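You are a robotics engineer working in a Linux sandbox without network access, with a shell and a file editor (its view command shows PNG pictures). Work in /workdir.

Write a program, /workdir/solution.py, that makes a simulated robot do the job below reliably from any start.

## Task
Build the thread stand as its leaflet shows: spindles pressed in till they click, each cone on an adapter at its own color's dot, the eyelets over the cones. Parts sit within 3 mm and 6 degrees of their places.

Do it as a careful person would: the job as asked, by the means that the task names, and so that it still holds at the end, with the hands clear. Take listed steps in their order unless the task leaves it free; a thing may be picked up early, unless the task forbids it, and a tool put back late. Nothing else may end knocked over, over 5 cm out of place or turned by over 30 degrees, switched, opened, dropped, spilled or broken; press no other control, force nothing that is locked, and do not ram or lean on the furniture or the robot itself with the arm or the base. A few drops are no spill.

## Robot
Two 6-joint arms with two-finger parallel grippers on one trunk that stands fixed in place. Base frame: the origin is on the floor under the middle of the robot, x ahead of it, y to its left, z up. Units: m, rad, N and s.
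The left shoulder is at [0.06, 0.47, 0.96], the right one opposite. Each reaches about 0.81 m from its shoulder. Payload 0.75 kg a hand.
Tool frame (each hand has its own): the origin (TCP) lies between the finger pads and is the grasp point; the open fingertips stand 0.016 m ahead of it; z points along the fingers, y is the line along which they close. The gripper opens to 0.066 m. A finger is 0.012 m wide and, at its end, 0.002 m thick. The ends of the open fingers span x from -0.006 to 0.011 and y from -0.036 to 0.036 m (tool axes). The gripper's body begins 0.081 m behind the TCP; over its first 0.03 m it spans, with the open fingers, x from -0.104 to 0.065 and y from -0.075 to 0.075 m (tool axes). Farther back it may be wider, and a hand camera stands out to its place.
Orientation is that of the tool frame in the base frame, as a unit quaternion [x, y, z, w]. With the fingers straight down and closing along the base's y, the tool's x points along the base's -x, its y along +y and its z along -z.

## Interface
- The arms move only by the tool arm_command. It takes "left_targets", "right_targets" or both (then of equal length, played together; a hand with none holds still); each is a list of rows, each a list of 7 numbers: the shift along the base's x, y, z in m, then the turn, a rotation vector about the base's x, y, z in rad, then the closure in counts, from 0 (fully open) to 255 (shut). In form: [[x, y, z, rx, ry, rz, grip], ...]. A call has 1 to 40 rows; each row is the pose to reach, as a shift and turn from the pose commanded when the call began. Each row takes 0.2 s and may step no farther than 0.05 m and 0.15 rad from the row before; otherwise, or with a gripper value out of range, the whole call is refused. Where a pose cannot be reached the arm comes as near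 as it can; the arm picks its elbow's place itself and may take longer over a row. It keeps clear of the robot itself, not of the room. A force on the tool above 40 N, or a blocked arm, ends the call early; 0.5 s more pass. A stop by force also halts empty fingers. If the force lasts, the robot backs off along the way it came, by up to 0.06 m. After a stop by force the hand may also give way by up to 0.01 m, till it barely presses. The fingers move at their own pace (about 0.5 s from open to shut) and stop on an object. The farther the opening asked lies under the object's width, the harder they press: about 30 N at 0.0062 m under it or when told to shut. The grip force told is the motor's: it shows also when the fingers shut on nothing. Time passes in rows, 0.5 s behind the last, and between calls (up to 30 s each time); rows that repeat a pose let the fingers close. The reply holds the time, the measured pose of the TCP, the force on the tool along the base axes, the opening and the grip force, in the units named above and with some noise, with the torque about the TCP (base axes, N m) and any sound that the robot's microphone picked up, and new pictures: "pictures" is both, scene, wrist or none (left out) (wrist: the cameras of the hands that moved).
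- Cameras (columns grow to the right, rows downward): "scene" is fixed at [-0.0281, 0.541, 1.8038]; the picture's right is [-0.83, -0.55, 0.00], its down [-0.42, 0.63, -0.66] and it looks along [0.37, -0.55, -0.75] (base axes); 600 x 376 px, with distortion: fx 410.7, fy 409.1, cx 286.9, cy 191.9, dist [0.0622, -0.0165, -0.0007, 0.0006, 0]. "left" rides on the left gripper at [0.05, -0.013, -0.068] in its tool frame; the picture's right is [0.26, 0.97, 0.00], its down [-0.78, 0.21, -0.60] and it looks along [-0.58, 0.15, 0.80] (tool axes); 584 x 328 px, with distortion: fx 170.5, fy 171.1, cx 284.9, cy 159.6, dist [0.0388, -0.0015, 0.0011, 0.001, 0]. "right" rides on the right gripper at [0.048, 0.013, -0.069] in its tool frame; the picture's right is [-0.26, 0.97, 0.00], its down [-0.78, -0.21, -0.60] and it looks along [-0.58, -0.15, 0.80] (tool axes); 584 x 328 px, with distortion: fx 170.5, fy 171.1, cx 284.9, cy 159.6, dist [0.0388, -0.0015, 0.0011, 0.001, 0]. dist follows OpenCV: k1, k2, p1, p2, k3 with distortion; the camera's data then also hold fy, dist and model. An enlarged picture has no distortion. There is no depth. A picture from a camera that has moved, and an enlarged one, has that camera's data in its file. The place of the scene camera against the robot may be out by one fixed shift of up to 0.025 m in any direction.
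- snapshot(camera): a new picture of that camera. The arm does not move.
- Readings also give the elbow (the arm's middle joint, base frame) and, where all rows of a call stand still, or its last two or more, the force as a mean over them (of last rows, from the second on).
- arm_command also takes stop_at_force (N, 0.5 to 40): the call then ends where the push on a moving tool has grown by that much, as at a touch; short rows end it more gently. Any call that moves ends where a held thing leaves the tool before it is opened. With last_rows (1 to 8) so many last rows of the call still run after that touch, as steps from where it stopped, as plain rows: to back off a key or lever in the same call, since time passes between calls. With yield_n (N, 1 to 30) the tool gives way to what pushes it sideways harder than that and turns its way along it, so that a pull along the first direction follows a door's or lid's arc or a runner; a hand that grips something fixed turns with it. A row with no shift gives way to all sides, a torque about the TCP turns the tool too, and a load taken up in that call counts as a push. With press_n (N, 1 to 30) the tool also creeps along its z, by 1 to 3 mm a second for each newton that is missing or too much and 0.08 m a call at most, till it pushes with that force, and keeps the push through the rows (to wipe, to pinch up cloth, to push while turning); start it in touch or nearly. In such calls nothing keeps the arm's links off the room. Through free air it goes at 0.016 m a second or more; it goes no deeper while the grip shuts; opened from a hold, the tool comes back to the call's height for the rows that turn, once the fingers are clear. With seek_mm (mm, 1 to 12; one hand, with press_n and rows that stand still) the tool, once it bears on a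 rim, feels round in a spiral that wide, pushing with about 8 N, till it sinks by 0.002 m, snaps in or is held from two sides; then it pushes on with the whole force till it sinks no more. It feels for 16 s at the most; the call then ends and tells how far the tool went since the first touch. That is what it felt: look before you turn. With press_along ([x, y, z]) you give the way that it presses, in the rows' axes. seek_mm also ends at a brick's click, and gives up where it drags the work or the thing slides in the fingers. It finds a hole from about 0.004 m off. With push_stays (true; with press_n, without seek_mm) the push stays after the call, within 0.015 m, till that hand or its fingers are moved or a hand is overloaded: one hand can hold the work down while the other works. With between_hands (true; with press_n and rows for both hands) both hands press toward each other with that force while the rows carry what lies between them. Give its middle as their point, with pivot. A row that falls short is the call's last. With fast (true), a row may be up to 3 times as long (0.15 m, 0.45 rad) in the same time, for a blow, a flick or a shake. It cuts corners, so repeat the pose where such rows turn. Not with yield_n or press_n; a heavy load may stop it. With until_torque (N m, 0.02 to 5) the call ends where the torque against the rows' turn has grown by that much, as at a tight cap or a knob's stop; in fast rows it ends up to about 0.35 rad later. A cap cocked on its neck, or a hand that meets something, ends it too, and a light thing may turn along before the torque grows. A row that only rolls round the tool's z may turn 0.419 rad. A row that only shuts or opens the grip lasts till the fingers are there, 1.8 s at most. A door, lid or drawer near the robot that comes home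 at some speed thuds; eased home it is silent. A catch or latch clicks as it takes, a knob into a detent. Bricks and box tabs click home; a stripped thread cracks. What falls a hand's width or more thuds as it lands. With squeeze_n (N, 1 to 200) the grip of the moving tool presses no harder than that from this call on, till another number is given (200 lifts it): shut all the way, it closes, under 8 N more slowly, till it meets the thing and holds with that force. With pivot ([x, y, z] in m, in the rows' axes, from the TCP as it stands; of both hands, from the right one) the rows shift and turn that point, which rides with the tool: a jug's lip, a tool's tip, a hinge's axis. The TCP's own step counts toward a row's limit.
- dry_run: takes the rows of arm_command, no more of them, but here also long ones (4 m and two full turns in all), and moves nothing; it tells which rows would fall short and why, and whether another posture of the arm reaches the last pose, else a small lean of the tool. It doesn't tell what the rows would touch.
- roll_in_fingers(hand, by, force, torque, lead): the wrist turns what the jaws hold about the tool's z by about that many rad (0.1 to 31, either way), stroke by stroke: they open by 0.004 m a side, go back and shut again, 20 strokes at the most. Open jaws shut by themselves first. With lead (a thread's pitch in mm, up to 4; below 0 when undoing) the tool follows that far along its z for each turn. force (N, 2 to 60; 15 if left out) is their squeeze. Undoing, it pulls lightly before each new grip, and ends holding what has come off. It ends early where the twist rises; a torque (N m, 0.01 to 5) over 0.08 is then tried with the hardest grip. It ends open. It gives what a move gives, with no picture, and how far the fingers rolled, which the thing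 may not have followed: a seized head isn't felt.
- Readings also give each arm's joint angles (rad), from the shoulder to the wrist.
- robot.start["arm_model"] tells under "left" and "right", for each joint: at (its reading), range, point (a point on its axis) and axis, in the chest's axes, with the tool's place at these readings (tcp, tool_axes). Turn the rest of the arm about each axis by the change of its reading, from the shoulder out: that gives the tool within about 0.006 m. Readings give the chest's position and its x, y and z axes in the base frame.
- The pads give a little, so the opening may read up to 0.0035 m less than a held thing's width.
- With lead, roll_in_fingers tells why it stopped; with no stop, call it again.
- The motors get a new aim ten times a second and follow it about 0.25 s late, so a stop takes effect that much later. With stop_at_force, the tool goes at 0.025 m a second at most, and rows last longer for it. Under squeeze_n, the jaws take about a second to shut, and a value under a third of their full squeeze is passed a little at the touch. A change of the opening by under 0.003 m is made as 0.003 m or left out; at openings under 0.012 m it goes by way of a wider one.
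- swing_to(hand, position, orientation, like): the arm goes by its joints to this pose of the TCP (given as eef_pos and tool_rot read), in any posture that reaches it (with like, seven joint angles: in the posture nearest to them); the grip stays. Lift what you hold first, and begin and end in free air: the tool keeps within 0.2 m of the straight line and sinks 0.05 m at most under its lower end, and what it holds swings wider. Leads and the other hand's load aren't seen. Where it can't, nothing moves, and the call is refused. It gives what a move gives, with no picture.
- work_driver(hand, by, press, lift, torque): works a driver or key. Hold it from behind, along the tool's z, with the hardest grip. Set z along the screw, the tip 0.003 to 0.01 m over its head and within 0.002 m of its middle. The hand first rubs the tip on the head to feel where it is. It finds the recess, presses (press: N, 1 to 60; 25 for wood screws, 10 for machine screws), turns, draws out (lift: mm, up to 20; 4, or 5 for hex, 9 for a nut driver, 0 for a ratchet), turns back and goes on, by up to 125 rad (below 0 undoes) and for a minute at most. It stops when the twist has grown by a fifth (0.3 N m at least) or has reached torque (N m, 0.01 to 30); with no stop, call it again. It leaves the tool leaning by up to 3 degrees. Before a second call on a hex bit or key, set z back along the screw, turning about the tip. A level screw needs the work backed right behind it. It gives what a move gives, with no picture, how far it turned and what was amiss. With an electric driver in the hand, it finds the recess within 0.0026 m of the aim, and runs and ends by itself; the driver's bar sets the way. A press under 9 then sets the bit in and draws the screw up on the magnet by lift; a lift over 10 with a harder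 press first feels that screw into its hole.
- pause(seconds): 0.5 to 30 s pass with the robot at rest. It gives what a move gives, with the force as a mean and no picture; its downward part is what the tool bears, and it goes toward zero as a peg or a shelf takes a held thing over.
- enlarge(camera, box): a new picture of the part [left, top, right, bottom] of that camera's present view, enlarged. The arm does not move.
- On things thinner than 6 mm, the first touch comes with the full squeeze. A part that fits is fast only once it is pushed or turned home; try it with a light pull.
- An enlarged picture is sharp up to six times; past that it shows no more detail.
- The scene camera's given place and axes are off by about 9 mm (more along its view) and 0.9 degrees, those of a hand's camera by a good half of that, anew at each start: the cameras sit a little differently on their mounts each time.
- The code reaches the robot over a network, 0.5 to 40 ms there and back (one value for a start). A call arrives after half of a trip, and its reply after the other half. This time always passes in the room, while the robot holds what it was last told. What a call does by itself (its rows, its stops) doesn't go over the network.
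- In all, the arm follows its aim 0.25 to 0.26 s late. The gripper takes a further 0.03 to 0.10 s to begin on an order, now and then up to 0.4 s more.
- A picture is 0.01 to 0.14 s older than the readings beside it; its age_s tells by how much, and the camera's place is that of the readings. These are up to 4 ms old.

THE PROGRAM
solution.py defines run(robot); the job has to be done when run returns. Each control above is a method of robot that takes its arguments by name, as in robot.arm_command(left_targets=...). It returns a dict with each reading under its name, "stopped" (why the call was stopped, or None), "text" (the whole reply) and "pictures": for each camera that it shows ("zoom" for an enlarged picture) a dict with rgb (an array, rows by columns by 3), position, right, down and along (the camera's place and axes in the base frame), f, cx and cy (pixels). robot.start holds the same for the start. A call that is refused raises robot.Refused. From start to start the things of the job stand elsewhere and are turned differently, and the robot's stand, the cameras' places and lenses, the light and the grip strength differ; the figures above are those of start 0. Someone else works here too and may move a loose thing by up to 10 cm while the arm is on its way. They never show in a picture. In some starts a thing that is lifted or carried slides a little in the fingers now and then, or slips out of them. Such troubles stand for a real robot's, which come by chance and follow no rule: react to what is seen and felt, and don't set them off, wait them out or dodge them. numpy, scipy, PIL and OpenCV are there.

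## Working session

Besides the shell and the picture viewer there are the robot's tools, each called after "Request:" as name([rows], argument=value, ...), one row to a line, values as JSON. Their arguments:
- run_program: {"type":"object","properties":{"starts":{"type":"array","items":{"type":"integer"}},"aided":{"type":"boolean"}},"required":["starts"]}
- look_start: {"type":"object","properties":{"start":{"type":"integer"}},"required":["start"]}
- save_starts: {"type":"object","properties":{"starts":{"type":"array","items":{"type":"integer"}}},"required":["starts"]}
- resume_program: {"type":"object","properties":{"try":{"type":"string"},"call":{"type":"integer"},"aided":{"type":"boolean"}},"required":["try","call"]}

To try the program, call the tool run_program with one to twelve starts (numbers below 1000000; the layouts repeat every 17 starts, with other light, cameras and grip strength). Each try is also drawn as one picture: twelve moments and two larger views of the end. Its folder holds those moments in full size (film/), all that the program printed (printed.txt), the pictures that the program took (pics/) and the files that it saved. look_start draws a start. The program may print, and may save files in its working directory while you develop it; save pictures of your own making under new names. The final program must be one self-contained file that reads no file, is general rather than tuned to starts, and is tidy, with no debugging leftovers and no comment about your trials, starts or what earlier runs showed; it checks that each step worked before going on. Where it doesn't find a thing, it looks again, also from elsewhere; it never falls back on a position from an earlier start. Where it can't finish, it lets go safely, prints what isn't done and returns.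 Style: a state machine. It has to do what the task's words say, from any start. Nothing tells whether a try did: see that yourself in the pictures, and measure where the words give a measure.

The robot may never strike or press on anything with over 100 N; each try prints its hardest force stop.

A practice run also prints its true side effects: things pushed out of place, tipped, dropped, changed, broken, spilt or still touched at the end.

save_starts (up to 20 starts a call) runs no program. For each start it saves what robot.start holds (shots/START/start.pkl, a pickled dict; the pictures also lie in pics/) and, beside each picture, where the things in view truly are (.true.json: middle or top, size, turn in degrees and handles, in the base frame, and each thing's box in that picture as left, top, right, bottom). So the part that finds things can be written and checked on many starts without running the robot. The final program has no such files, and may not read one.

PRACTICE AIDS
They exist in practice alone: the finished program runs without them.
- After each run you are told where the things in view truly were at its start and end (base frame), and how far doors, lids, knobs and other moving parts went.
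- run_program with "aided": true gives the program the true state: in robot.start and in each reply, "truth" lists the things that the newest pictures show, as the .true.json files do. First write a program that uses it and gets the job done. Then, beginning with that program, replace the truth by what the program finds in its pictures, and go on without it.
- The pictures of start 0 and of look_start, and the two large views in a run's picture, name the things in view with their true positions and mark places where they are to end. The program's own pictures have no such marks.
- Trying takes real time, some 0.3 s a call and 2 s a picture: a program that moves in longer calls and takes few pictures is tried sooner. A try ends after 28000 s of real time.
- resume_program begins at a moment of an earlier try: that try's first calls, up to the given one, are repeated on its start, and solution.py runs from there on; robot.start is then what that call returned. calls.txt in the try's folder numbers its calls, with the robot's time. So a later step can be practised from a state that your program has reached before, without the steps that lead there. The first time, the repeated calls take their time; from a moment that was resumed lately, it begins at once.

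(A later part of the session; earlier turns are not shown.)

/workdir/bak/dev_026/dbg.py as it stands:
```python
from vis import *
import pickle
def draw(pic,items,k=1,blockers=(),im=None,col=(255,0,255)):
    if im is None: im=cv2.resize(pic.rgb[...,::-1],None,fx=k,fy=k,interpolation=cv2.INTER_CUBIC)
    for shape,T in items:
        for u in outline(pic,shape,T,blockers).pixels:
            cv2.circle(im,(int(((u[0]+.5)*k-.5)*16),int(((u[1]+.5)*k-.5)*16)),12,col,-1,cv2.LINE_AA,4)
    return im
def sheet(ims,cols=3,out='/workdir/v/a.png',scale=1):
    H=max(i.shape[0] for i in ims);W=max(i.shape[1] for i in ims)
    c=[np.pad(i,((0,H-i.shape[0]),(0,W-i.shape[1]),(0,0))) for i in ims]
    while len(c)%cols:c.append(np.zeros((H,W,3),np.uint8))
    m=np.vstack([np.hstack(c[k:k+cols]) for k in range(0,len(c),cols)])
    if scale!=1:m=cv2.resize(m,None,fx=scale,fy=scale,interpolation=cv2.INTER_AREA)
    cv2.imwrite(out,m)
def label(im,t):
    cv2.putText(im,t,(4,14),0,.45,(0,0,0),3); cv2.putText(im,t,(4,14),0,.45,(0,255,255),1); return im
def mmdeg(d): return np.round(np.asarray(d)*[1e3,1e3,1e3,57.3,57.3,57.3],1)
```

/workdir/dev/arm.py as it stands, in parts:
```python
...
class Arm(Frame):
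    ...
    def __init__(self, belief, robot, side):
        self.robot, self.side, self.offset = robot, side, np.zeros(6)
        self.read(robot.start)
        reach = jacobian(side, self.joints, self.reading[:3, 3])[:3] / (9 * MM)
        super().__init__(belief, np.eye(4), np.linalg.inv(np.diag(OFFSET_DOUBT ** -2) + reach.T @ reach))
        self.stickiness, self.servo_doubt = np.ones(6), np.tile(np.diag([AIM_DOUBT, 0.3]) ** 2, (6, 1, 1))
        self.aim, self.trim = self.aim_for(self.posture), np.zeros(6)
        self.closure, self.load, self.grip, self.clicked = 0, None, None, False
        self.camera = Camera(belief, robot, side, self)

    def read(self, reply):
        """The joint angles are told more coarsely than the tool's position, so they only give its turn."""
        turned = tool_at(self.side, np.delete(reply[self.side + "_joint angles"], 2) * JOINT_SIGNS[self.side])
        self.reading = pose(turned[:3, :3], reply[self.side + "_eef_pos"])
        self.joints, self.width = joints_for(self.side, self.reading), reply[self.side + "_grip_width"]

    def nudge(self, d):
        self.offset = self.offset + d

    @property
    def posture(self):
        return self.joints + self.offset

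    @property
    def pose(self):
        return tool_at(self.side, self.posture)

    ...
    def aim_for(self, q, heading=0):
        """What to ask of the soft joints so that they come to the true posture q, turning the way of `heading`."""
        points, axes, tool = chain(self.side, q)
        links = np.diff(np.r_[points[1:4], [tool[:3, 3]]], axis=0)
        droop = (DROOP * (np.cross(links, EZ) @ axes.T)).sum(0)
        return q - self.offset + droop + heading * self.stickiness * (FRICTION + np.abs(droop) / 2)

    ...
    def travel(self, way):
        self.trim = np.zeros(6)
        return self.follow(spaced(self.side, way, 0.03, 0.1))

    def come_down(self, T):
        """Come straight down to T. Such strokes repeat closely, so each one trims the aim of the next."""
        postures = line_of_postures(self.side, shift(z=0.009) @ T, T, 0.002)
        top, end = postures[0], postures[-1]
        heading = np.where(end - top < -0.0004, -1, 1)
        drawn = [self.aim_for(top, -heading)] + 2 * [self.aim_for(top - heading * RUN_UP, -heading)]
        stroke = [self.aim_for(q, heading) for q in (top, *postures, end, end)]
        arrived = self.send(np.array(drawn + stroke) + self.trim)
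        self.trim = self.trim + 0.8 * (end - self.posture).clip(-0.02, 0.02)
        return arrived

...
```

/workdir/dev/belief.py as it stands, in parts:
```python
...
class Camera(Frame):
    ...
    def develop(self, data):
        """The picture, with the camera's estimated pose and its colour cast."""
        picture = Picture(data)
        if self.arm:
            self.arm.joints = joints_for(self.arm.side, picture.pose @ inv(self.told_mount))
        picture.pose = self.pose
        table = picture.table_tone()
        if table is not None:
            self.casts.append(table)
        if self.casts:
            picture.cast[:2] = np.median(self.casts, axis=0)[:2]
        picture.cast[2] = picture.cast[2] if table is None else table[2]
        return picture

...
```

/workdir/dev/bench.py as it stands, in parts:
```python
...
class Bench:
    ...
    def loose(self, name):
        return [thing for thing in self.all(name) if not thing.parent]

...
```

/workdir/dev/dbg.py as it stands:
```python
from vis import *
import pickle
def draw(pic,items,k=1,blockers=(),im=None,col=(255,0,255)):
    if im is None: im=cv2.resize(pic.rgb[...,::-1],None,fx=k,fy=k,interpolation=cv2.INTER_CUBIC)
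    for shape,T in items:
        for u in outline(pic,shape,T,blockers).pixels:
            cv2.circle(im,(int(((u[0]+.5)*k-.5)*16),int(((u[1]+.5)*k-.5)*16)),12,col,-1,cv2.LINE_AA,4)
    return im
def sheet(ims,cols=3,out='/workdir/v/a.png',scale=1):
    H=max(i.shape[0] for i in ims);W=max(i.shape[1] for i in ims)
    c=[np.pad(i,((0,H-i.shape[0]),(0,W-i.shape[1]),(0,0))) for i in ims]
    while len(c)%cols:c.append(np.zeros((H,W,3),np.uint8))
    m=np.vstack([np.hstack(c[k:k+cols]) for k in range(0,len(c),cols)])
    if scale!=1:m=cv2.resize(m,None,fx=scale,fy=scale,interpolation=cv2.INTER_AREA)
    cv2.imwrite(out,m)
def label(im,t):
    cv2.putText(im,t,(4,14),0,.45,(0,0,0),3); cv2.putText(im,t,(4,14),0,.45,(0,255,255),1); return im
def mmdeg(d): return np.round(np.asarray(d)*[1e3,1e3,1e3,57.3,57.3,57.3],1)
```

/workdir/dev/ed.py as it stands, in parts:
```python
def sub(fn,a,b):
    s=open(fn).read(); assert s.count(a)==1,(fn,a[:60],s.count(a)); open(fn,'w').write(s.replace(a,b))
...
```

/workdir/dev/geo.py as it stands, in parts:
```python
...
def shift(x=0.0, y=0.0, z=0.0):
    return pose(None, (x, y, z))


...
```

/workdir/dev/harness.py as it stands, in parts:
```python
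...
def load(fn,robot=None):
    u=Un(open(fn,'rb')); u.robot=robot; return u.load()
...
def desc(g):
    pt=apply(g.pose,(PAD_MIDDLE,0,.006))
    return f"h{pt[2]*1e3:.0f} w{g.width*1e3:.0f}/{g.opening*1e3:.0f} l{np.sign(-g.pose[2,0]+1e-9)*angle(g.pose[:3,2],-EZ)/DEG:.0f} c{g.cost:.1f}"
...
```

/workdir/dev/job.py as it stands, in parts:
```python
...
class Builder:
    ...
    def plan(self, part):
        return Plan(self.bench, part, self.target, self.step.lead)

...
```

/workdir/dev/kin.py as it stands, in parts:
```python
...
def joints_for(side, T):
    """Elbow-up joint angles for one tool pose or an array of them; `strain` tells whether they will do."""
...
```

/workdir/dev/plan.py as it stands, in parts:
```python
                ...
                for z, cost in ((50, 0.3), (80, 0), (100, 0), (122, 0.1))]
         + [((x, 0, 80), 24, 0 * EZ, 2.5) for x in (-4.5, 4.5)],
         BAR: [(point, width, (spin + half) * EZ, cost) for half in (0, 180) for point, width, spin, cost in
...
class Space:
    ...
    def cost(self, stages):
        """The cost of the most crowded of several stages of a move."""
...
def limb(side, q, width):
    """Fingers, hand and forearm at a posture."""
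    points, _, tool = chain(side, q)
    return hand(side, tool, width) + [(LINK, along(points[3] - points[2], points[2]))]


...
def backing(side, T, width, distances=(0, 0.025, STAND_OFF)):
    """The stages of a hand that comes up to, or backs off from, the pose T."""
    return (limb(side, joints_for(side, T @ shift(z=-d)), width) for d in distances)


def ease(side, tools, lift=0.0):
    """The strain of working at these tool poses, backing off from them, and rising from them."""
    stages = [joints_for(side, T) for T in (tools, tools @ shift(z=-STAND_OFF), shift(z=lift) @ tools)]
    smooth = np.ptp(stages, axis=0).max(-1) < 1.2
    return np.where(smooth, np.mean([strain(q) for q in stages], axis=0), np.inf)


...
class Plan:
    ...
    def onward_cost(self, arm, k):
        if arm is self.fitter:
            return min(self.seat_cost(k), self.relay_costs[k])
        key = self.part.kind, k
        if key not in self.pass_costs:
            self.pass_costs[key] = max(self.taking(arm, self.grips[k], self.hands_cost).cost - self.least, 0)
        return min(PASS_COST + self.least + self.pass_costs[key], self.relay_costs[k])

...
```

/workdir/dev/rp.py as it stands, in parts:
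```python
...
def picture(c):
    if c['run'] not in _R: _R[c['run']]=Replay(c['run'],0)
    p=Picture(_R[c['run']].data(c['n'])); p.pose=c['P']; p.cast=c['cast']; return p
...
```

```bash
cd /workdir/dev; cat shapes.py; cat s3.py lg.py ed.py
```

```text
from geo import *
from functools import cached_property, lru_cache
from scipy.spatial import ConvexHull

# ---------------------------------------------------------------- shapes


class Shape:
    """A rigid thing as convex solids, sharp edges and round walls. Built in mm, kept in m."""

    def __init__(self, step=1.5, grain=5.0):
        self.step, self.grain = step, grain
        self.solids, self.corners, self.walls, self.painted = [], [], [], slice(None)
        self.points, self.tangents, self.weights = np.zeros((0, 3)), np.zeros((0, 3)), np.zeros(0)

    def solid(self, corners):
        corners = np.asarray(corners, float) * MM
        self.solids.append(np.unique(ConvexHull(corners).equations.round(7), axis=0))
        self.corners.append(corners)
        return self

    def frustum(self, r0, z0, r1, z1, at=(0, 0), wall=True):
        a = np.linspace(0, 2 * np.pi, 20, endpoint=False)
        ring = np.c_[np.cos(a), np.sin(a)]
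        self.solid(np.r_[np.c_[ring * r0 + at, z0 + 0 * a], np.c_[ring * r1 + at, z1 + 0 * a]])
        if wall:
            self.walls.append(np.r_[r0, z0, r1, z1, at] * MM)
        return self

    def box(self, lx, ly, z0, z1, at=(0, 0), corner=0.0):
        x, y, k = lx / 2, ly / 2, corner * 0.6
        return self.solid([(at[0] + sx * (x - dx), at[1] + sy * (y - dy), z) for sx in (-1, 1) for sy in (-1, 1)
                           for dx, dy in {(k, 0), (0, k)} for z in (z0, z1)])

    def edge(self, points, tangents, weight):
        self.points = np.r_[self.points, points * MM]
        self.tangents = np.r_[self.tangents, unit(tangents)]
        self.weights = np.r_[self.weights, np.full(len(points), weight)]
        return self

    def line(self, a, b, weight=1.0, count=None):
        a, b = np.asarray(a, float), np.asarray(b, float)
        n = count or max(2, int(np.linalg.norm(b - a) / self.step))
        t = np.linspace(0, 1, n + 2)[1:-1, None]
        return self.edge(a + t * (b - a), np.tile(b - a, (n, 1)), weight)

    def circle(self, r, z, at=(0, 0), weight=1.0, count=None):
        a = np.linspace(0, 2 * np.pi, count or max(16, int(2 * np.pi * r / self.step)), endpoint=False)
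        c, s = np.cos(a), np.sin(a)
        return self.edge(np.c_[at[0] + r * c, at[1] + r * s, z + 0 * a], np.c_[-s, c, 0 * a], weight)

    def outline(self, lx, ly, z, at=(0, 0), corner=0.0, weight=1.0, count=None):
        x, y = lx / 2, ly / 2
        for s in (-1, 1):
            self.line((at[0] - x + corner, at[1] + s * y, z), (at[0] + x - corner, at[1] + s * y, z), weight, count)
            self.line((at[0] + s * x, at[1] - y + corner, z), (at[0] + s * x, at[1] + y - corner, z), weight, count)
        return self

    def uprights(self, lx, ly, z0, z1, at=(0, 0), weight=1.0):
        for sx in (-1, 1):
            for sy in (-1, 1):
                x, y = at[0] + sx * lx / 2, at[1] + sy * ly / 2
                self.line((x, y, z0), (x, y, z1), weight)
        return self

    @cached_property
    def vertices(self):
        return np.concatenate(self.corners)

    @cached_property
    def bounds(self):
        return self.vertices.min(0), self.vertices.max(0)

    @cached_property
    def ball(self):
        """Middle and radius of a ball round the whole shape."""
        middle = np.mean(self.bounds, axis=0)
        return middle, np.linalg.norm(self.vertices - middle, axis=1).max()

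    @cached_property
    def cloud(self):
        """Points spread over the surface, about one grain apart."""
        points = [self.vertices]
        for corners in self.corners:
            for a, b, c in corners[ConvexHull(corners).simplices]:
                n = int(2 * max(np.linalg.norm(v) for v in (b - a, c - a, c - b)) / (self.grain * MM)) + 1
                u, v = np.mgrid[:n + 1, :n + 1].reshape(2, -1, 1) / n
                points.append((a + u * (b - a) + v * (c - a))[(u + v)[:, 0] < 1.001])
        points = np.concatenate(points)
        return points[np.unique(np.round(points / (self.grain * MM)), axis=0, return_index=True)[1]]

    @cached_property
    def core(self):
        """Some points well inside the shape, where a picture must show its colour."""
        rng = np.random.default_rng(0)
        areas = np.array([ConvexHull(corners).area for corners in self.corners[self.painted]])
        points = []
        for corners, n in zip(self.corners[self.painted], np.round(72 * areas / areas.sum()).astype(int)):
            a, b = rng.choice(corners, (2, n))
            inset = min(0.2, 0.012 / self.ball[1])
            points.append((1 - inset) * (a + rng.random((n, 1)) ** 2 * (b - a)) + inset * corners.mean(0))
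        return np.concatenate(points)

    def distance(self, points):
        """How far the points lie outside the shape (never overstated); negative inside."""
        return np.min([(points @ planes[:, :3].T + planes[:, 3]).max(-1) for planes in self.solids], axis=0)

    def hides(self, eye, points, slack=-0.15 * MM):
        """Which of the points lie behind one of the solids (grown by slack), seen from the eye."""
        hidden = np.zeros(len(points), bool)
        rays = points - eye
        for planes in self.solids:
            outside = planes[:, :3] @ eye + planes[:, 3] - slack
            rate = rays @ planes[:, :3].T
            t = -outside / np.where(np.abs(rate) < 1e-12, 1e-12, rate)
            hidden |= np.where(rate < 0, t, 0).max(1) < np.where(rate >= 0, t, 1).min(1)
        return hidden

    def contour(self, eye):
        """Points, tangents and weights of the edges that show from the eye."""
        points, tangents, weights = [self.points], [self.tangents], [self.weights]
        for r0, z0, r1, z1, x, y in self.walls:
            ex, ey = eye[0] - x, eye[1] - y
            c = (r0 + (r1 - r0) / (z1 - z0) * (eye[2] - z0)) / max(np.hypot(ex, ey), 1e-9)
            if abs(c) >= 1:
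                continue
            n = max(2, int(abs(z1 - z0) / MM / self.step))
            t = np.linspace(0, 1, n + 2)[1:-1, None]
            for a in np.arctan2(ey, ex) + np.array([-1, 1]) * np.arccos(c):
                low = np.array([x + r0 * np.cos(a), y + r0 * np.sin(a), z0])
                high = np.array([x + r1 * np.cos(a), y + r1 * np.sin(a), z1])
                points.append(low + t * (high - low))
                tangents.append(np.tile(unit(high - low), (n, 1)))
                weights.append(np.ones(n))
        points, tangents, weights = map(np.concatenate, (points, tangents, weights))
        shown = ~self.hides(eye, points)
        return points[shown], tangents[shown], weights[shown]


TABLE = 0.909
PLATE_TOP = 0.018
HOLES = [np.array([-0.0139, y, PLATE_TOP]) for y in (0.099, 0.033, -0.033, -0.099)]
DOTS = [np.array([-0.0427, hole[1], 0.0185]) for hole in HOLES]
SOCKET_FLOOR, SOCKET_DEPTH = np.array([0.0342, 0.0, 0.006]), 0.032
RACK_TOP = 0.028
RACK_HOLES = [np.array([0.0, y, RACK_TOP]) for y in (0.111, 0.053, -0.005, -0.063)]
RACK_SLOT = np.array([0.0, -0.118, 0.006])
PEG, FLANGE, SPINDLE_TOP = 0.011, 0.004, 0.064
ADAPTER_TOP, CONE_TOP = 0.026, 0.082
MAST_SHOULDER, MAST_TOP = 0.140, 0.158
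FINGERTIP = np.array([0.0035, 0.0, 0.016])
OPEN = 0.066


def base_shape():
    s = Shape(5.0, 8.0).box(100, 264, 4, 18, corner=8).box(21.5, 38, 18, 38, (34.2, 0), 3)
    s.outline(100, 264, 18, corner=9).outline(100, 264, 4, corner=9, weight=0.4)
    for hole, dot in zip(HOLES, DOTS):
        s.circle(4.2, 18, hole[:2] / MM, count=20).circle(4.95, 18.5, dot[:2] / MM, count=20)
    return s.outline(21.5, 38, 38, (34.2, 0), 3, 0.6, 8).outline(8.8, 24.9, 38, (34.2, 0), count=8)


def rack_shape():
    s = Shape(4.0, 5.0).box(48, 290, 0, 28, corner=4)
    return s.outline(48, 290, 28, corner=5).outline(48, 290, 0, corner=5, weight=0.4)


def spindle_shape():
    s = Shape(1.5, 3.0).frustum(4, -10, 4, 0).frustum(3, -11, 4, -10, wall=False).frustum(18, 0, 18, 4)
    s.frustum(5.5, 4, 5.5, 61).frustum(5.5, 61, 3.6, 64)
    return s.circle(3, -11, weight=0.4).circle(18, 0).circle(18, 4).circle(3.6, 64, weight=0.6)


def adapter_shape():
    s = Shape(1.5, 3.0).frustum(12.6, 0, 10.4, 26).circle(12.6, 0).circle(10.4, 26)
    return s.circle(5.9, 26).circle(5.9, 0)


def cone_shape():
    s = Shape(2.5, 4.0).frustum(23, 0, 23, 3).frustum(22, 3, 16.1, 70).frustum(16.1, 70, 15, 72, wall=False)
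    s.painted = slice(1, 2)
    s.frustum(10.5, 72, 9.6, 82).circle(23, 0).circle(16.1, 70, weight=0.4)
    return s.circle(10.5, 72, weight=0.6).circle(9.6, 82).circle(6.35, 82).circle(13.3, 0)


def mast_shape():
    s = Shape(2.0, 4.0).box(8, 24, 0, 140).box(8, 14, 140, 156)
    s.solid(np.r_[box_corners((-4, -7, 156), (4, 7, 156)), box_corners((-2.8, -5.8, 158), (2.8, 5.8, 158))])
    s.uprights(8, 24, 2, 140).outline(8, 24, 140, count=10).uprights(8, 14, 140, 156)
    return s.outline(8, 14, 156, count=8).outline(5.6, 11.6, 158, count=8).outline(5, 21, 0, count=6)


def bar_shape():
    s = Shape(3.0, 4.0).box(20, 32, 0, 16, corner=2).box(10, 208, 0, 6)
    for z in (0, 16):
        s.outline(19.8, 31.8, z, corner=2, count=8).outline(8.6, 14.8, z, count=6)
    s.outline(9.9, 208, 6.3).outline(9.9, 208, 0.2, weight=0.5)
    for hole in HOLES:
        at = (-48.1, hole[1] / MM)
        s.frustum(6, 2, 6, 4.3, at, wall=False).box(38, 2.6, 2, 4.3, (-24, at[1]))
        s.circle(6, 4.3, at).circle(2.9, 4.3, at, count=10)
        for d in (-1.35, 1.35):
            s.line((-41, at[1] + d, 3.3), (-8, at[1] + d, 3.3), 0.6)
    return s


def turned_shape(step, *profile):
    """A round thing from its (radius, height) pairs."""
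    s = Shape(step, 2 * step)
    for low, high in zip(profile, profile[1:]):
        s.frustum(*low, *high)
    return s.circle(*profile[0]).circle(*profile[-1])


def leaflet_shape():
    s = Shape(8.0, 20.0).solid([(x, y, z) for x, z in ((-93, 0), (96, 0), (42, 265)) for y in (-210, 210)])
    for x, z in ((-93, 0), (42, 265)):
        s.line((x, -210, z), (x, 210, z))
    return s.line((-93, -210, 0), (42, -210, 265)).line((-93, 210, 0), (42, 210, 265))


@lru_cache(maxsize=None)
def finger_shape(tenths):
    """Both fingers in the tool's frame, with the tips so many tenths of a mm apart."""
    s = Shape(1.5, 4.0)
    for side in (-1, 1):
        def corner(near, outer, back):
            return (3.5 + (5 + 0.2 * back if near else -5 - 0.355 * back),
                    side * (tenths / 20 + (1.8 + 0.45 * back if outer else 0.1 * back)), 16 - back)
        root = [(x, side * (tenths / 20 + y), z) for x, z in ((-27, -56), (26, -56), (-17, -81), (17, -81))
                for y in (7, 29)]
        s.solid([corner(near, outer, back) for near in (0, 1) for outer in (0, 1) for back in (0, 52)])
        s.solid([corner(near, outer, 52) for near in (0, 1) for outer in (0, 1)] + root)
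        for near, outer, weight in ((0, 0, 1), (0, 1, 1), (1, 1, 1), (1, 0, 0.5)):
            s.line(corner(near, outer, 0), corner(near, outer, 30), weight)
        s.line(corner(0, 0, 0), corner(1, 0, 0), 2.0, 8)
    return s


def fingers(width):
    return finger_shape(int(round(width / MM * 10)))


def palm_shape(side):
    """The rest of the hand: rail, hand camera, motor, the large camera on its stalk, and the wrist."""
    s = Shape(grain=8.0).box(44, 154, -113, -81).box(50, 24, -94, -68, (43, 13 if side == "right" else -13))
    s.box(70, 40, -150, -108, (-12, 0)).box(40, 20, -140, -118, (-58, 0)).box(60, 60, -225, -150)
    return s.solid([(x, y, z) for x, z in ((-104, -97), (-118, -122), (-78, -143), (-62, -118)) for y in (-27, 27)])


BASE, RACK, SPINDLE, ADAPTER = base_shape(), rack_shape(), spindle_shape(), adapter_shape()
CONE, MAST, BAR = cone_shape(), mast_shape(), bar_shape()
LEAFLET, VASE = leaflet_shape(), turned_shape(5.0, (36, 0), (55, 65), (47, 110), (25, 155), (35, 201))
DISH, SPOOL = turned_shape(5.0, (32, 0), (58, 18), (70, 42)), turned_shape(2.0, (14, 0), (14, 42))
THIMBLE = turned_shape(1.5, (10, 0), (8, 18), (5, 22))
LINK = Shape(grain=15.0).frustum(45, -40, 45, 320)
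PALM = {side: palm_shape(side) for side in ("left", "right")}
"""offline replay of the recorded surveys: s3.py [layouts]"""
from s2 import *
import bench as BM
class Fake:
    def __init__(s,st): s.start=st
WHY=os.environ.get('WHY','').split(',')
def explain(self,camera,picture,kind,blob,known,*a):
    if kind.name in WHY:
        bl=self.blockers(camera); G=[T for lv in self.levels(picture,kind,blob) for T in self.guesses(picture,kind,blob,known,lv)]
        print(camera.name,kind.name,'blob',blob.sum(),np.argwhere(blob).mean(0)[::-1],'guesses',len(G))
        for T in G:
            f=fit(picture,kind.shape,kind.paint,T,kind.doubt(T,0.002+0.06*kind.shape.ball[1]+2*kind.roughness)+camera.level_doubt(T[:3,3]),bl,2)
            print(f'   {T[:2,3]*1e3} yaw {yaw_of(T)/DEG:.0f} room {self.has_room(picture,kind,T,bl)} spill {spill(picture,kind,T,known):.2f} -> {f.pose[:2,3]*1e3} yaw {yaw_of(f.pose)/DEG:.0f} tilt {angle(f.pose[:3,2],EZ)/DEG:.0f} sh {f.share:.2f} cov {f.cover:.2f} sup {f.support:.0f} spill {spill(picture,kind,f.pose,known):.2f}')
    return E0(self,camera,picture,kind,blob,known,*a)
E0=Bench.explain; Bench.explain=explain
def show(b,cam,p):
    p.pose=cam.pose; im=None
    for t in b.things: im=draw(p,[t.solid],blockers=b.blockers(cam,t),im=im,col=(255,0,255) if t.present else (0,0,255))
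    return im if im is not None else p.rgb[...,::-1].copy()
def one(L,verbose=False):
    shots=pickle.load(open(rundir(L)+'/shots.pkl','rb')); moves,st=pickle.load(open(rundir(L)+'/moves.pkl','rb'))
    b0=load(glob.glob(rundir(L)+'/st/0000*')[0]).bench
    B=load(glob.glob(rundir(L)+'/st/0000*')[0]); b=B.bench; it=iter(shots); t0=time.time()
    Camera.shoot=lambda s,points=None: next(it)[1]
    if verbose:
        M0=Camera.measure
        def measure(s,picture,thing,blockers,seen=None):
            T=inv(s.pose)@thing.pose; f=M0(s,picture,thing,blockers,seen); d=gap(inv(s.pose)@thing.pose,T)
            if not WHY[0] or thing.kind.name in WHY: print(f"   {s.name} {'new ' if seen is not None else ''}{thing.kind.name} {thing.middle[:2]} "+(f"sh{f.share:.2f} cov{f.cover:.2f} sup{f.support:.0f} d{mmdeg(d)}" if f else 'FAILED'))
            return f
        Camera.measure=measure
    for a in b.arms: b.calibrate_hand(a); a.joints=B.rest_posture(a); a.loosen(np.diag(OFFSET_DRIFT**2))
    p=b.panorama(); b.study(b.overview,p); ims=[label(show(b,b.overview,p),f'L{L}')]; cols=[b.one('base') and b.dot_colours(b.overview,p)]
    for n,d,_ in it:
        a=b.arms[n=='right']; b.other(a).joints=B.rest_posture(b.other(a)); a.loosen(np.diag(OFFSET_DRIFT**2)*.6)
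        p=a.camera.develop(d); b.study(a.camera,p); ims.append(show(b,a.camera,p)); cols.append(b.one('base') and b.dot_colours(a.camera,p))
    for a in b.arms: a.joints=B.rest_posture(a)
    B.steps=leaflet_steps(next(c for c in cols if c)); save(B,f'../data/sv{L}.pkl')
    print(L,f'{time.time()-t0:.0f}s {resource.getrusage(0).ru_maxrss//1024}MB',sum(bool(c) for c in cols),compare(b,truth_of(L)),flush=True)
    if verbose: print([f'{t.kind.name} {t.quality:.2f}' for t in b.things]); cv2.imwrite('../v/b.png',ims[0]); sheet(ims[1:],3)
if __name__=='__main__':
    from multiprocessing import Pool
    Ls=[int(a) for a in sys.argv[1:]] or range(17)
    with Pool(2) as P: P.starmap(one,[(L,len(Ls)<2) for L in Ls],1)
"""lg.py RUN [from to]: condensed log"""
import sys,glob,re
def cond(run,lo=0,hi=10**9):
    out=[];n=0
    for l in open(run+'/log.txt'):
        l=l.rstrip()
        m=re.match(r'== call (\d+) (\w+) (.*) done',l)
        if m:
            n=int(m[1])
            if lo<=n<=hi and m[2]!='NEXT_STEP': out.append(('\n' if m[2] in('PICK','RECOVER','SURVEY') else ' | ')+(f'{n} {m[2][:5]} {m[3]}' if m[2]=='PICK' else f'{n} {m[2][:5]}'))
            continue
        if not lo<=n<=hi: continue
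        if m:=re.match(r' +GRIP (\w)\w+ (.*) at .* tilt (\d+)',l): out.append(f' {m[1].upper()}:{m[2]} t{m[3]}')
        elif m:=re.match(r' +sight (\w)\w+ h(\S+) miss\[(.*)\] tilt',l): out.append(f' {"s" if m[1]=="s" else ""}{m[2]}/{sum(float(x)**2 for x in m[3].split())**.5:.1f}')
        elif m:=re.match(r' +push (\S+) sank (\S+) click (\w)',l): out.append(f' P{float(m[1]):.0f}:{m[2]}{"*" if m[3]=="T" else ""}')
        elif m:=re.match(r' +#\d+ (\w)\w+ (new )?(.*) FAILED',l): out.append(f' x{m[1]}{m[3][:4]}')
        elif l.startswith('!!'): out.append(' '+l)
        elif m:=re.match(r'#(\d+) \w \d+ rows g(\d+).*w(\S+) (.*)',l):
            if m[4].strip(): out.append(f' <{m[1]} {m[4].strip()[:70]}>')
            if ' 2 rows g255' in l: out.append(f' w{m[3]}')
    return ''.join(out)
if __name__=='__main__':
    for run in sorted(glob.glob(f'/workdir/runs/{sys.argv[1]}*')): print(run,cond(run,*map(int,sys.argv[2:])))
def sub(fn,a,b):
    s=open(fn).read(); assert s.count(a)==1,(fn,a[:60],s.count(a)); open(fn,'w').write(s.replace(a,b))
def between(fn,a,b,new):
    s=open(fn).read(); assert s.count(a)==1,(fn,a,s.count(a)); i=s.index(a); j=s.index(b,i+1) if b else len(s); open(fn,'w').write(s[:i]+new+s[j:])
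```

```bash
cd /workdir/dev; ls ../runs | tail -12; python lg.py 030_ 2>/dev/null | head -0; for r in ../runs/030*182* ; do python lg.py $(basename $r) 480 2000 | sed -E 's/( s?[0-9.-]+\/[0-9.]+){4,}/ ../g' | cut -c1-600; done
```

```text
028_start170
029_start170
030_start171
030_start174
030_start175
030_start176
030_start177
030_start179
030_start182
030_start184
030_start185
031_start170
/workdir/runs/030_start182  | 487 PRESS P4:-0.0 0.0/0.2 | 493 CHECK 0.0/0.0 s0.0/0.5
495 PICK mast R:h99 w24/38 l60 c1.6 t0 | 505 LINE_ .. !! line_up: the mast does not go on
620 RECOV | 629 LINE_ .. !! line_up: the mast does not go on
742 RECOV xsthim | 750 SET_D
756 PICK mast R:h124 w24/34 l-75 c4.2 t87 | 765 LINE_ .. !! line_up: the mast does not go on
883 RECOV | 891 SET_D
897 PICK mast R:h80 w24/34 l90 c6.0 t89 | 906 SET_D
912 PICK mast R:h80 w24/34 l90 c6.0 t91 | 921 SET_D
927 PICK mast R:h80 w24/34 l90 c6.0 t90 | 936 SET_D
942 PICK mast R:h80 w24/34 l90 c6.0 t90 | 951 SET_D | 957 FINIS
```

```bash
cd /workdir/dev; cat > r1.py <<'EOF'
from harness import *
for n in (756,897,912,927):
    B=load(glob.glob(f'/workdir/runs/030_start182/st/{n:04d}_PICK*')[0]); b=B.bench
    part=b.loose('mast')[0]; P=B.plan(part)
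    print(n,'mast',part.middle,'axis',part.pose[:3,2],'y',part.pose[:3,1],'least',P.least)
    tools=part.pose@P.poses; arm=b.arms[1]
    rows=[]
    for k,g in enumerate(P.grips):
        for j in range(2):
            e=ease('right',tools[k,j],LIFT)
            if np.isfinite(e) and tools[k,j][2,2]<-0.3:
                lifted=limb(arm.side,joints_for(arm.side,shift(z=LIFT)@tools[k,j]),g.width)
                c=P.space.cost([*backing('right',tools[k,j],g.opening),lifted])
                if np.isfinite(c): rows.append((e+g.cost+c+P.onward_cost(arm,k),desc(g),e,c,P.seat_estimates[k],P.seat_cost(k),P.relay_costs[k]))
    for r in sorted(rows)[:6]: print('   ',r[1],np.array([r[0],*r[2:]]))
    print('  seatable:')
    for r in sorted(r for r in rows if np.isfinite(r[5]))[:6]: print('   ',r[1],np.array([r[0],*r[2:]]))
EOF
python r1.py
```

```text
756 mast [ 0.45 -0.25  0.92] axis [-0.14  0.99  0.06] y [-0.99 -0.14 -0.02] least 1.6601573820090065
    h124 w24/34 l-75 c4.2 [6.4  0.23 0.55 1.46 1.46  inf]
    h125 w24/34 l60 c4.6 [6.46 0.06 0.88 0.92 0.92  inf]
    h126 w24/34 l45 c4.3 [6.52 0.56 1.15 0.5  0.5   inf]
    h125 w24/34 l-60 c4.0 [6.53 0.26 1.19 1.03 1.03  inf]
    h124 w24/34 l75 c4.6 [6.62 0.05 0.45 1.54 1.54  inf]
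    h104 w24/34 l45 c3.6 [6.67 0.23 2.33 0.5  0.5   inf]
  seatable:
    h124 w24/34 l-75 c4.2 [6.4  0.23 0.55 1.46 1.46  inf]
    h125 w24/34 l60 c4.6 [6.46 0.06 0.88 0.92 0.92  inf]
    h126 w24/34 l45 c4.3 [6.52 0.56 1.15 0.5  0.5   inf]
    h125 w24/34 l-60 c4.0 [6.53 0.26 1.19 1.03 1.03  inf]
    h124 w24/34 l75 c4.6 [6.62 0.05 0.45 1.54 1.54  inf]
    h104 w24/34 l45 c3.6 [6.67 0.23 2.33 0.5  0.5   inf]
897 mast [ 0.45 -0.25  0.91] axis [ 0.13 -0.99  0.02] y [0.99 0.13 0.02] least 1.6597529688026502
    h80 w24/34 l90 c6.0 [18.64  0.19  0.84  2.27   inf 11.66]
    h80 w24/34 l-90 c6.5 [19.01  0.07  0.83  2.     inf 11.66]
    h82 w24/34 l75 c6.0 [19.35  0.16  1.49  1.63   inf 11.66]
    h78 w24/34 l105 c5.7 [19.45  0.23  1.83  2.95   inf 11.66]
    h78 w24/34 l-105 c6.3 [19.61  0.06  1.58  2.48   inf 11.66]
    h82 w24/34 l-75 c6.4 [19.9   0.1   1.7   1.49   inf 11.66]
  seatable:
912 mast [ 0.45 -0.2   0.91] axis [-0.02 -1.   -0.01] y [ 1.   -0.02 -0.  ] least 1.659771763063291
    h80 w24/34 l90 c6.0 [19.51  0.24  1.66  2.27   inf 11.66]
    h80 w24/34 l-90 c6.5 [19.83  0.05  1.67  2.     inf 11.66]
    h78 w24/34 l105 c5.7 [20.56  0.26  2.91  2.95   inf 11.66]
    h82 w24/34 l75 c6.0 [20.6   0.21  2.69  1.63   inf 11.66]
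    h78 w24/34 l-105 c6.3 [20.63  0.04  2.62  2.48   inf 11.66]
    h82 w24/34 l-75 c6.4 [21.18  0.07  3.    1.49   inf 11.66]
  seatable:
927 mast [ 0.49 -0.49  0.91] axis [ 0.48 -0.87 -0.  ] y [ 0.87  0.48 -0.  ] least 1.659713287127989
    h80 w24/34 l90 c6.0 [18.56  0.05  0.9   2.27   inf 11.66]
    h80 w24/34 l-90 c6.5 [19.24  0.22  0.9   2.     inf 11.66]
    h78 w24/34 l105 c5.7 [19.37  0.08  1.9   2.95   inf 11.66]
    h82 w24/34 l75 c6.0 [19.43  0.04  1.69  1.63   inf 11.66]
    h78 w24/34 l-105 c6.3 [19.82  0.19  1.67  2.48   inf 11.66]
    h77 w24/34 l120 c5.3 [20.    0.15  2.89  3.71   inf 11.66]
  seatable:
```

```bash
cd /workdir/dev; cp -r /workdir/dev /workdir/bak/dev_030 2>/dev/null; cat > e1.py <<'EOF'
from ed import *
sub('belief.py','''            self.arm.joints = joints_for(self.arm.side, picture.pose @ inv(self.told_mount))
''','''            self.arm.creep_to(picture.pose @ inv(self.told_mount))
''')
sub('arm.py','''        self.joints, self.width = joints_for(self.side, self.reading), reply[self.side + "_grip_width"]
''','''        self.joints, self.width = joints_for(self.side, self.reading), reply[self.side + "_grip_width"]
        self.camera_error = None

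    def creep_to(self, told):
        """Follow the tool by the pose that comes with a picture, which is off by a small shift at each posture."""
        if self.camera_error is None:
            self.camera_error = told[:3, 3] - self.reading[:3, 3]
        self.joints = joints_for(self.side, shift(*-self.camera_error) @ told)
''')
sub('arm.py','''self.aim, self.trim = self.aim_for(self.posture), np.zeros(6)''','''self.aim, self.trim, self.strokes = self.aim_for(self.posture), np.zeros(6), 0''')
sub('arm.py','''        self.trim = np.zeros(6)
        return self.follow''','''        self.trim, self.strokes = np.zeros(6), 0
        return self.follow''')
sub('arm.py','''        self.trim = self.trim + 0.8 * (end - self.posture).clip(-0.02, 0.02)
''','''        self.strokes += 1
        self.trim = self.trim + (0.35 + 0.55 / self.strokes ** 2) * (end - self.posture).clip(-0.02, 0.02)
''')
sub('s3.py',"p=a.camera.develop(d);","a.camera_error=np.zeros(3); p=a.camera.develop(d);")
sub('plan.py','''         + [((x, 0, 80), 24, 0 * EZ, 2.5) for x in (-4.5, 4.5)],''','''         + [((x, 0, z), 24, 0 * EZ, cost) for x in (-4.5, 4.5) for z, cost in ((80, 2.5), (102, 2.8), (122, 3.2))],''')
EOF
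python e1.py; python r1.py | tail -42; grep -n "class Step" -A 32 job.py | head -5
```

```text
    h104 w24/38 l45 c4.8 [6.12 0.24 0.53 0.51 0.51  inf]
    h124 w24/34 l-75 c4.2 [6.4  0.23 0.55 1.46 1.46  inf]
    h125 w24/34 l60 c4.6 [6.46 0.06 0.88 0.92 0.92  inf]
    h126 w24/34 l45 c4.3 [6.52 0.56 1.15 0.5  0.5   inf]
    h125 w24/34 l-60 c4.0 [6.53 0.26 1.19 1.03 1.03  inf]
    h124 w24/34 l75 c4.6 [6.62 0.05 0.45 1.54 1.54  inf]
897 mast [ 0.45 -0.25  0.91] axis [ 0.13 -0.99  0.02] y [0.99 0.13 0.02] least 1.6597529688026502
    h106 w24/34 l45 c6.5 [ 9.25  0.14  2.09  0.51  0.51 11.66]
    h105 w24/34 l60 c6.8 [ 9.63  0.13  1.78  0.94  0.94 11.66]
    h126 w24/34 l45 c7.5 [ 9.86  0.13  1.76  0.5   0.5  11.66]
    h106 w24/34 l-45 c6.2 [10.06  0.26  2.84  0.73  0.73 11.66]
    h124 w24/34 l-75 c7.4 [10.07  0.12  1.11  1.46  1.46 11.66]
    h125 w24/34 l60 c7.8 [10.34  0.13  1.48  0.92  0.92 11.66]
  seatable:
    h106 w24/34 l45 c6.5 [ 9.25  0.14  2.09  0.51  0.51 11.66]
    h105 w24/34 l60 c6.8 [ 9.63  0.13  1.78  0.94  0.94 11.66]
    h126 w24/34 l45 c7.5 [ 9.86  0.13  1.76  0.5   0.5  11.66]
    h106 w24/34 l-45 c6.2 [10.06  0.26  2.84  0.73  0.73 11.66]
    h124 w24/34 l-75 c7.4 [10.07  0.12  1.11  1.46  1.46 11.66]
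    h125 w24/34 l60 c7.8 [10.34  0.13  1.48  0.92  0.92 11.66]
912 mast [ 0.45 -0.2   0.91] axis [-0.02 -1.   -0.01] y [ 1.   -0.02 -0.  ] least 1.659771763063291
    h105 w24/34 l60 c6.8 [11.67  0.17  3.77  0.94  0.94 11.66]
    h124 w24/34 l-75 c7.4 [12.41  0.08  3.49  1.46  1.46 11.66]
    h124 w24/34 l75 c7.8 [12.66  0.19  3.15  1.54  1.54 11.66]
    h122 w24/34 l90 c7.6 [12.79  0.22  2.03  2.21  2.96 11.66]
    h80 w24/34 l90 c6.0 [19.51  0.24  1.66  2.27   inf 11.66]
    h80 w24/34 l-90 c6.5 [19.83  0.05  1.67  2.     inf 11.66]
  seatable:
    h105 w24/34 l60 c6.8 [11.67  0.17  3.77  0.94  0.94 11.66]
    h124 w24/34 l-75 c7.4 [12.41  0.08  3.49  1.46  1.46 11.66]
    h124 w24/34 l75 c7.8 [12.66  0.19  3.15  1.54  1.54 11.66]
    h122 w24/34 l90 c7.6 [12.79  0.22  2.03  2.21  2.96 11.66]
927 mast [ 0.49 -0.49  0.91] axis [ 0.48 -0.87 -0.  ] y [ 0.87  0.48 -0.  ] least 1.659713287127989
    h124 w24/34 l-75 c7.4 [11.2   0.27  2.09  1.46  1.46 11.66]
    h122 w24/34 l90 c7.6 [11.58  0.04  1.    2.21  2.96 11.66]
    h80 w24/34 l90 c6.0 [18.56  0.05  0.9   2.27   inf 11.66]
    h80 w24/34 l-90 c6.5 [19.24  0.22  0.9   2.     inf 11.66]
    h102 w24/34 l90 c6.7 [19.34  0.05  0.95  2.24   inf 11.66]
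    h78 w24/34 l105 c5.7 [19.37  0.08  1.9   2.95   inf 11.66]
  seatable:
    h124 w24/34 l-75 c7.4 [11.2   0.27  2.09  1.46  1.46 11.66]
    h122 w24/34 l90 c7.6 [11.58  0.04  1.    2.21  2.96 11.66]
36:class Step:
37-    """One part to fit: on which earlier step's part and where, how far it slides on, its play, and the pushes (N)."""
38-    name: str
39-    host: "Step"
40-    seat: np.ndarray
```

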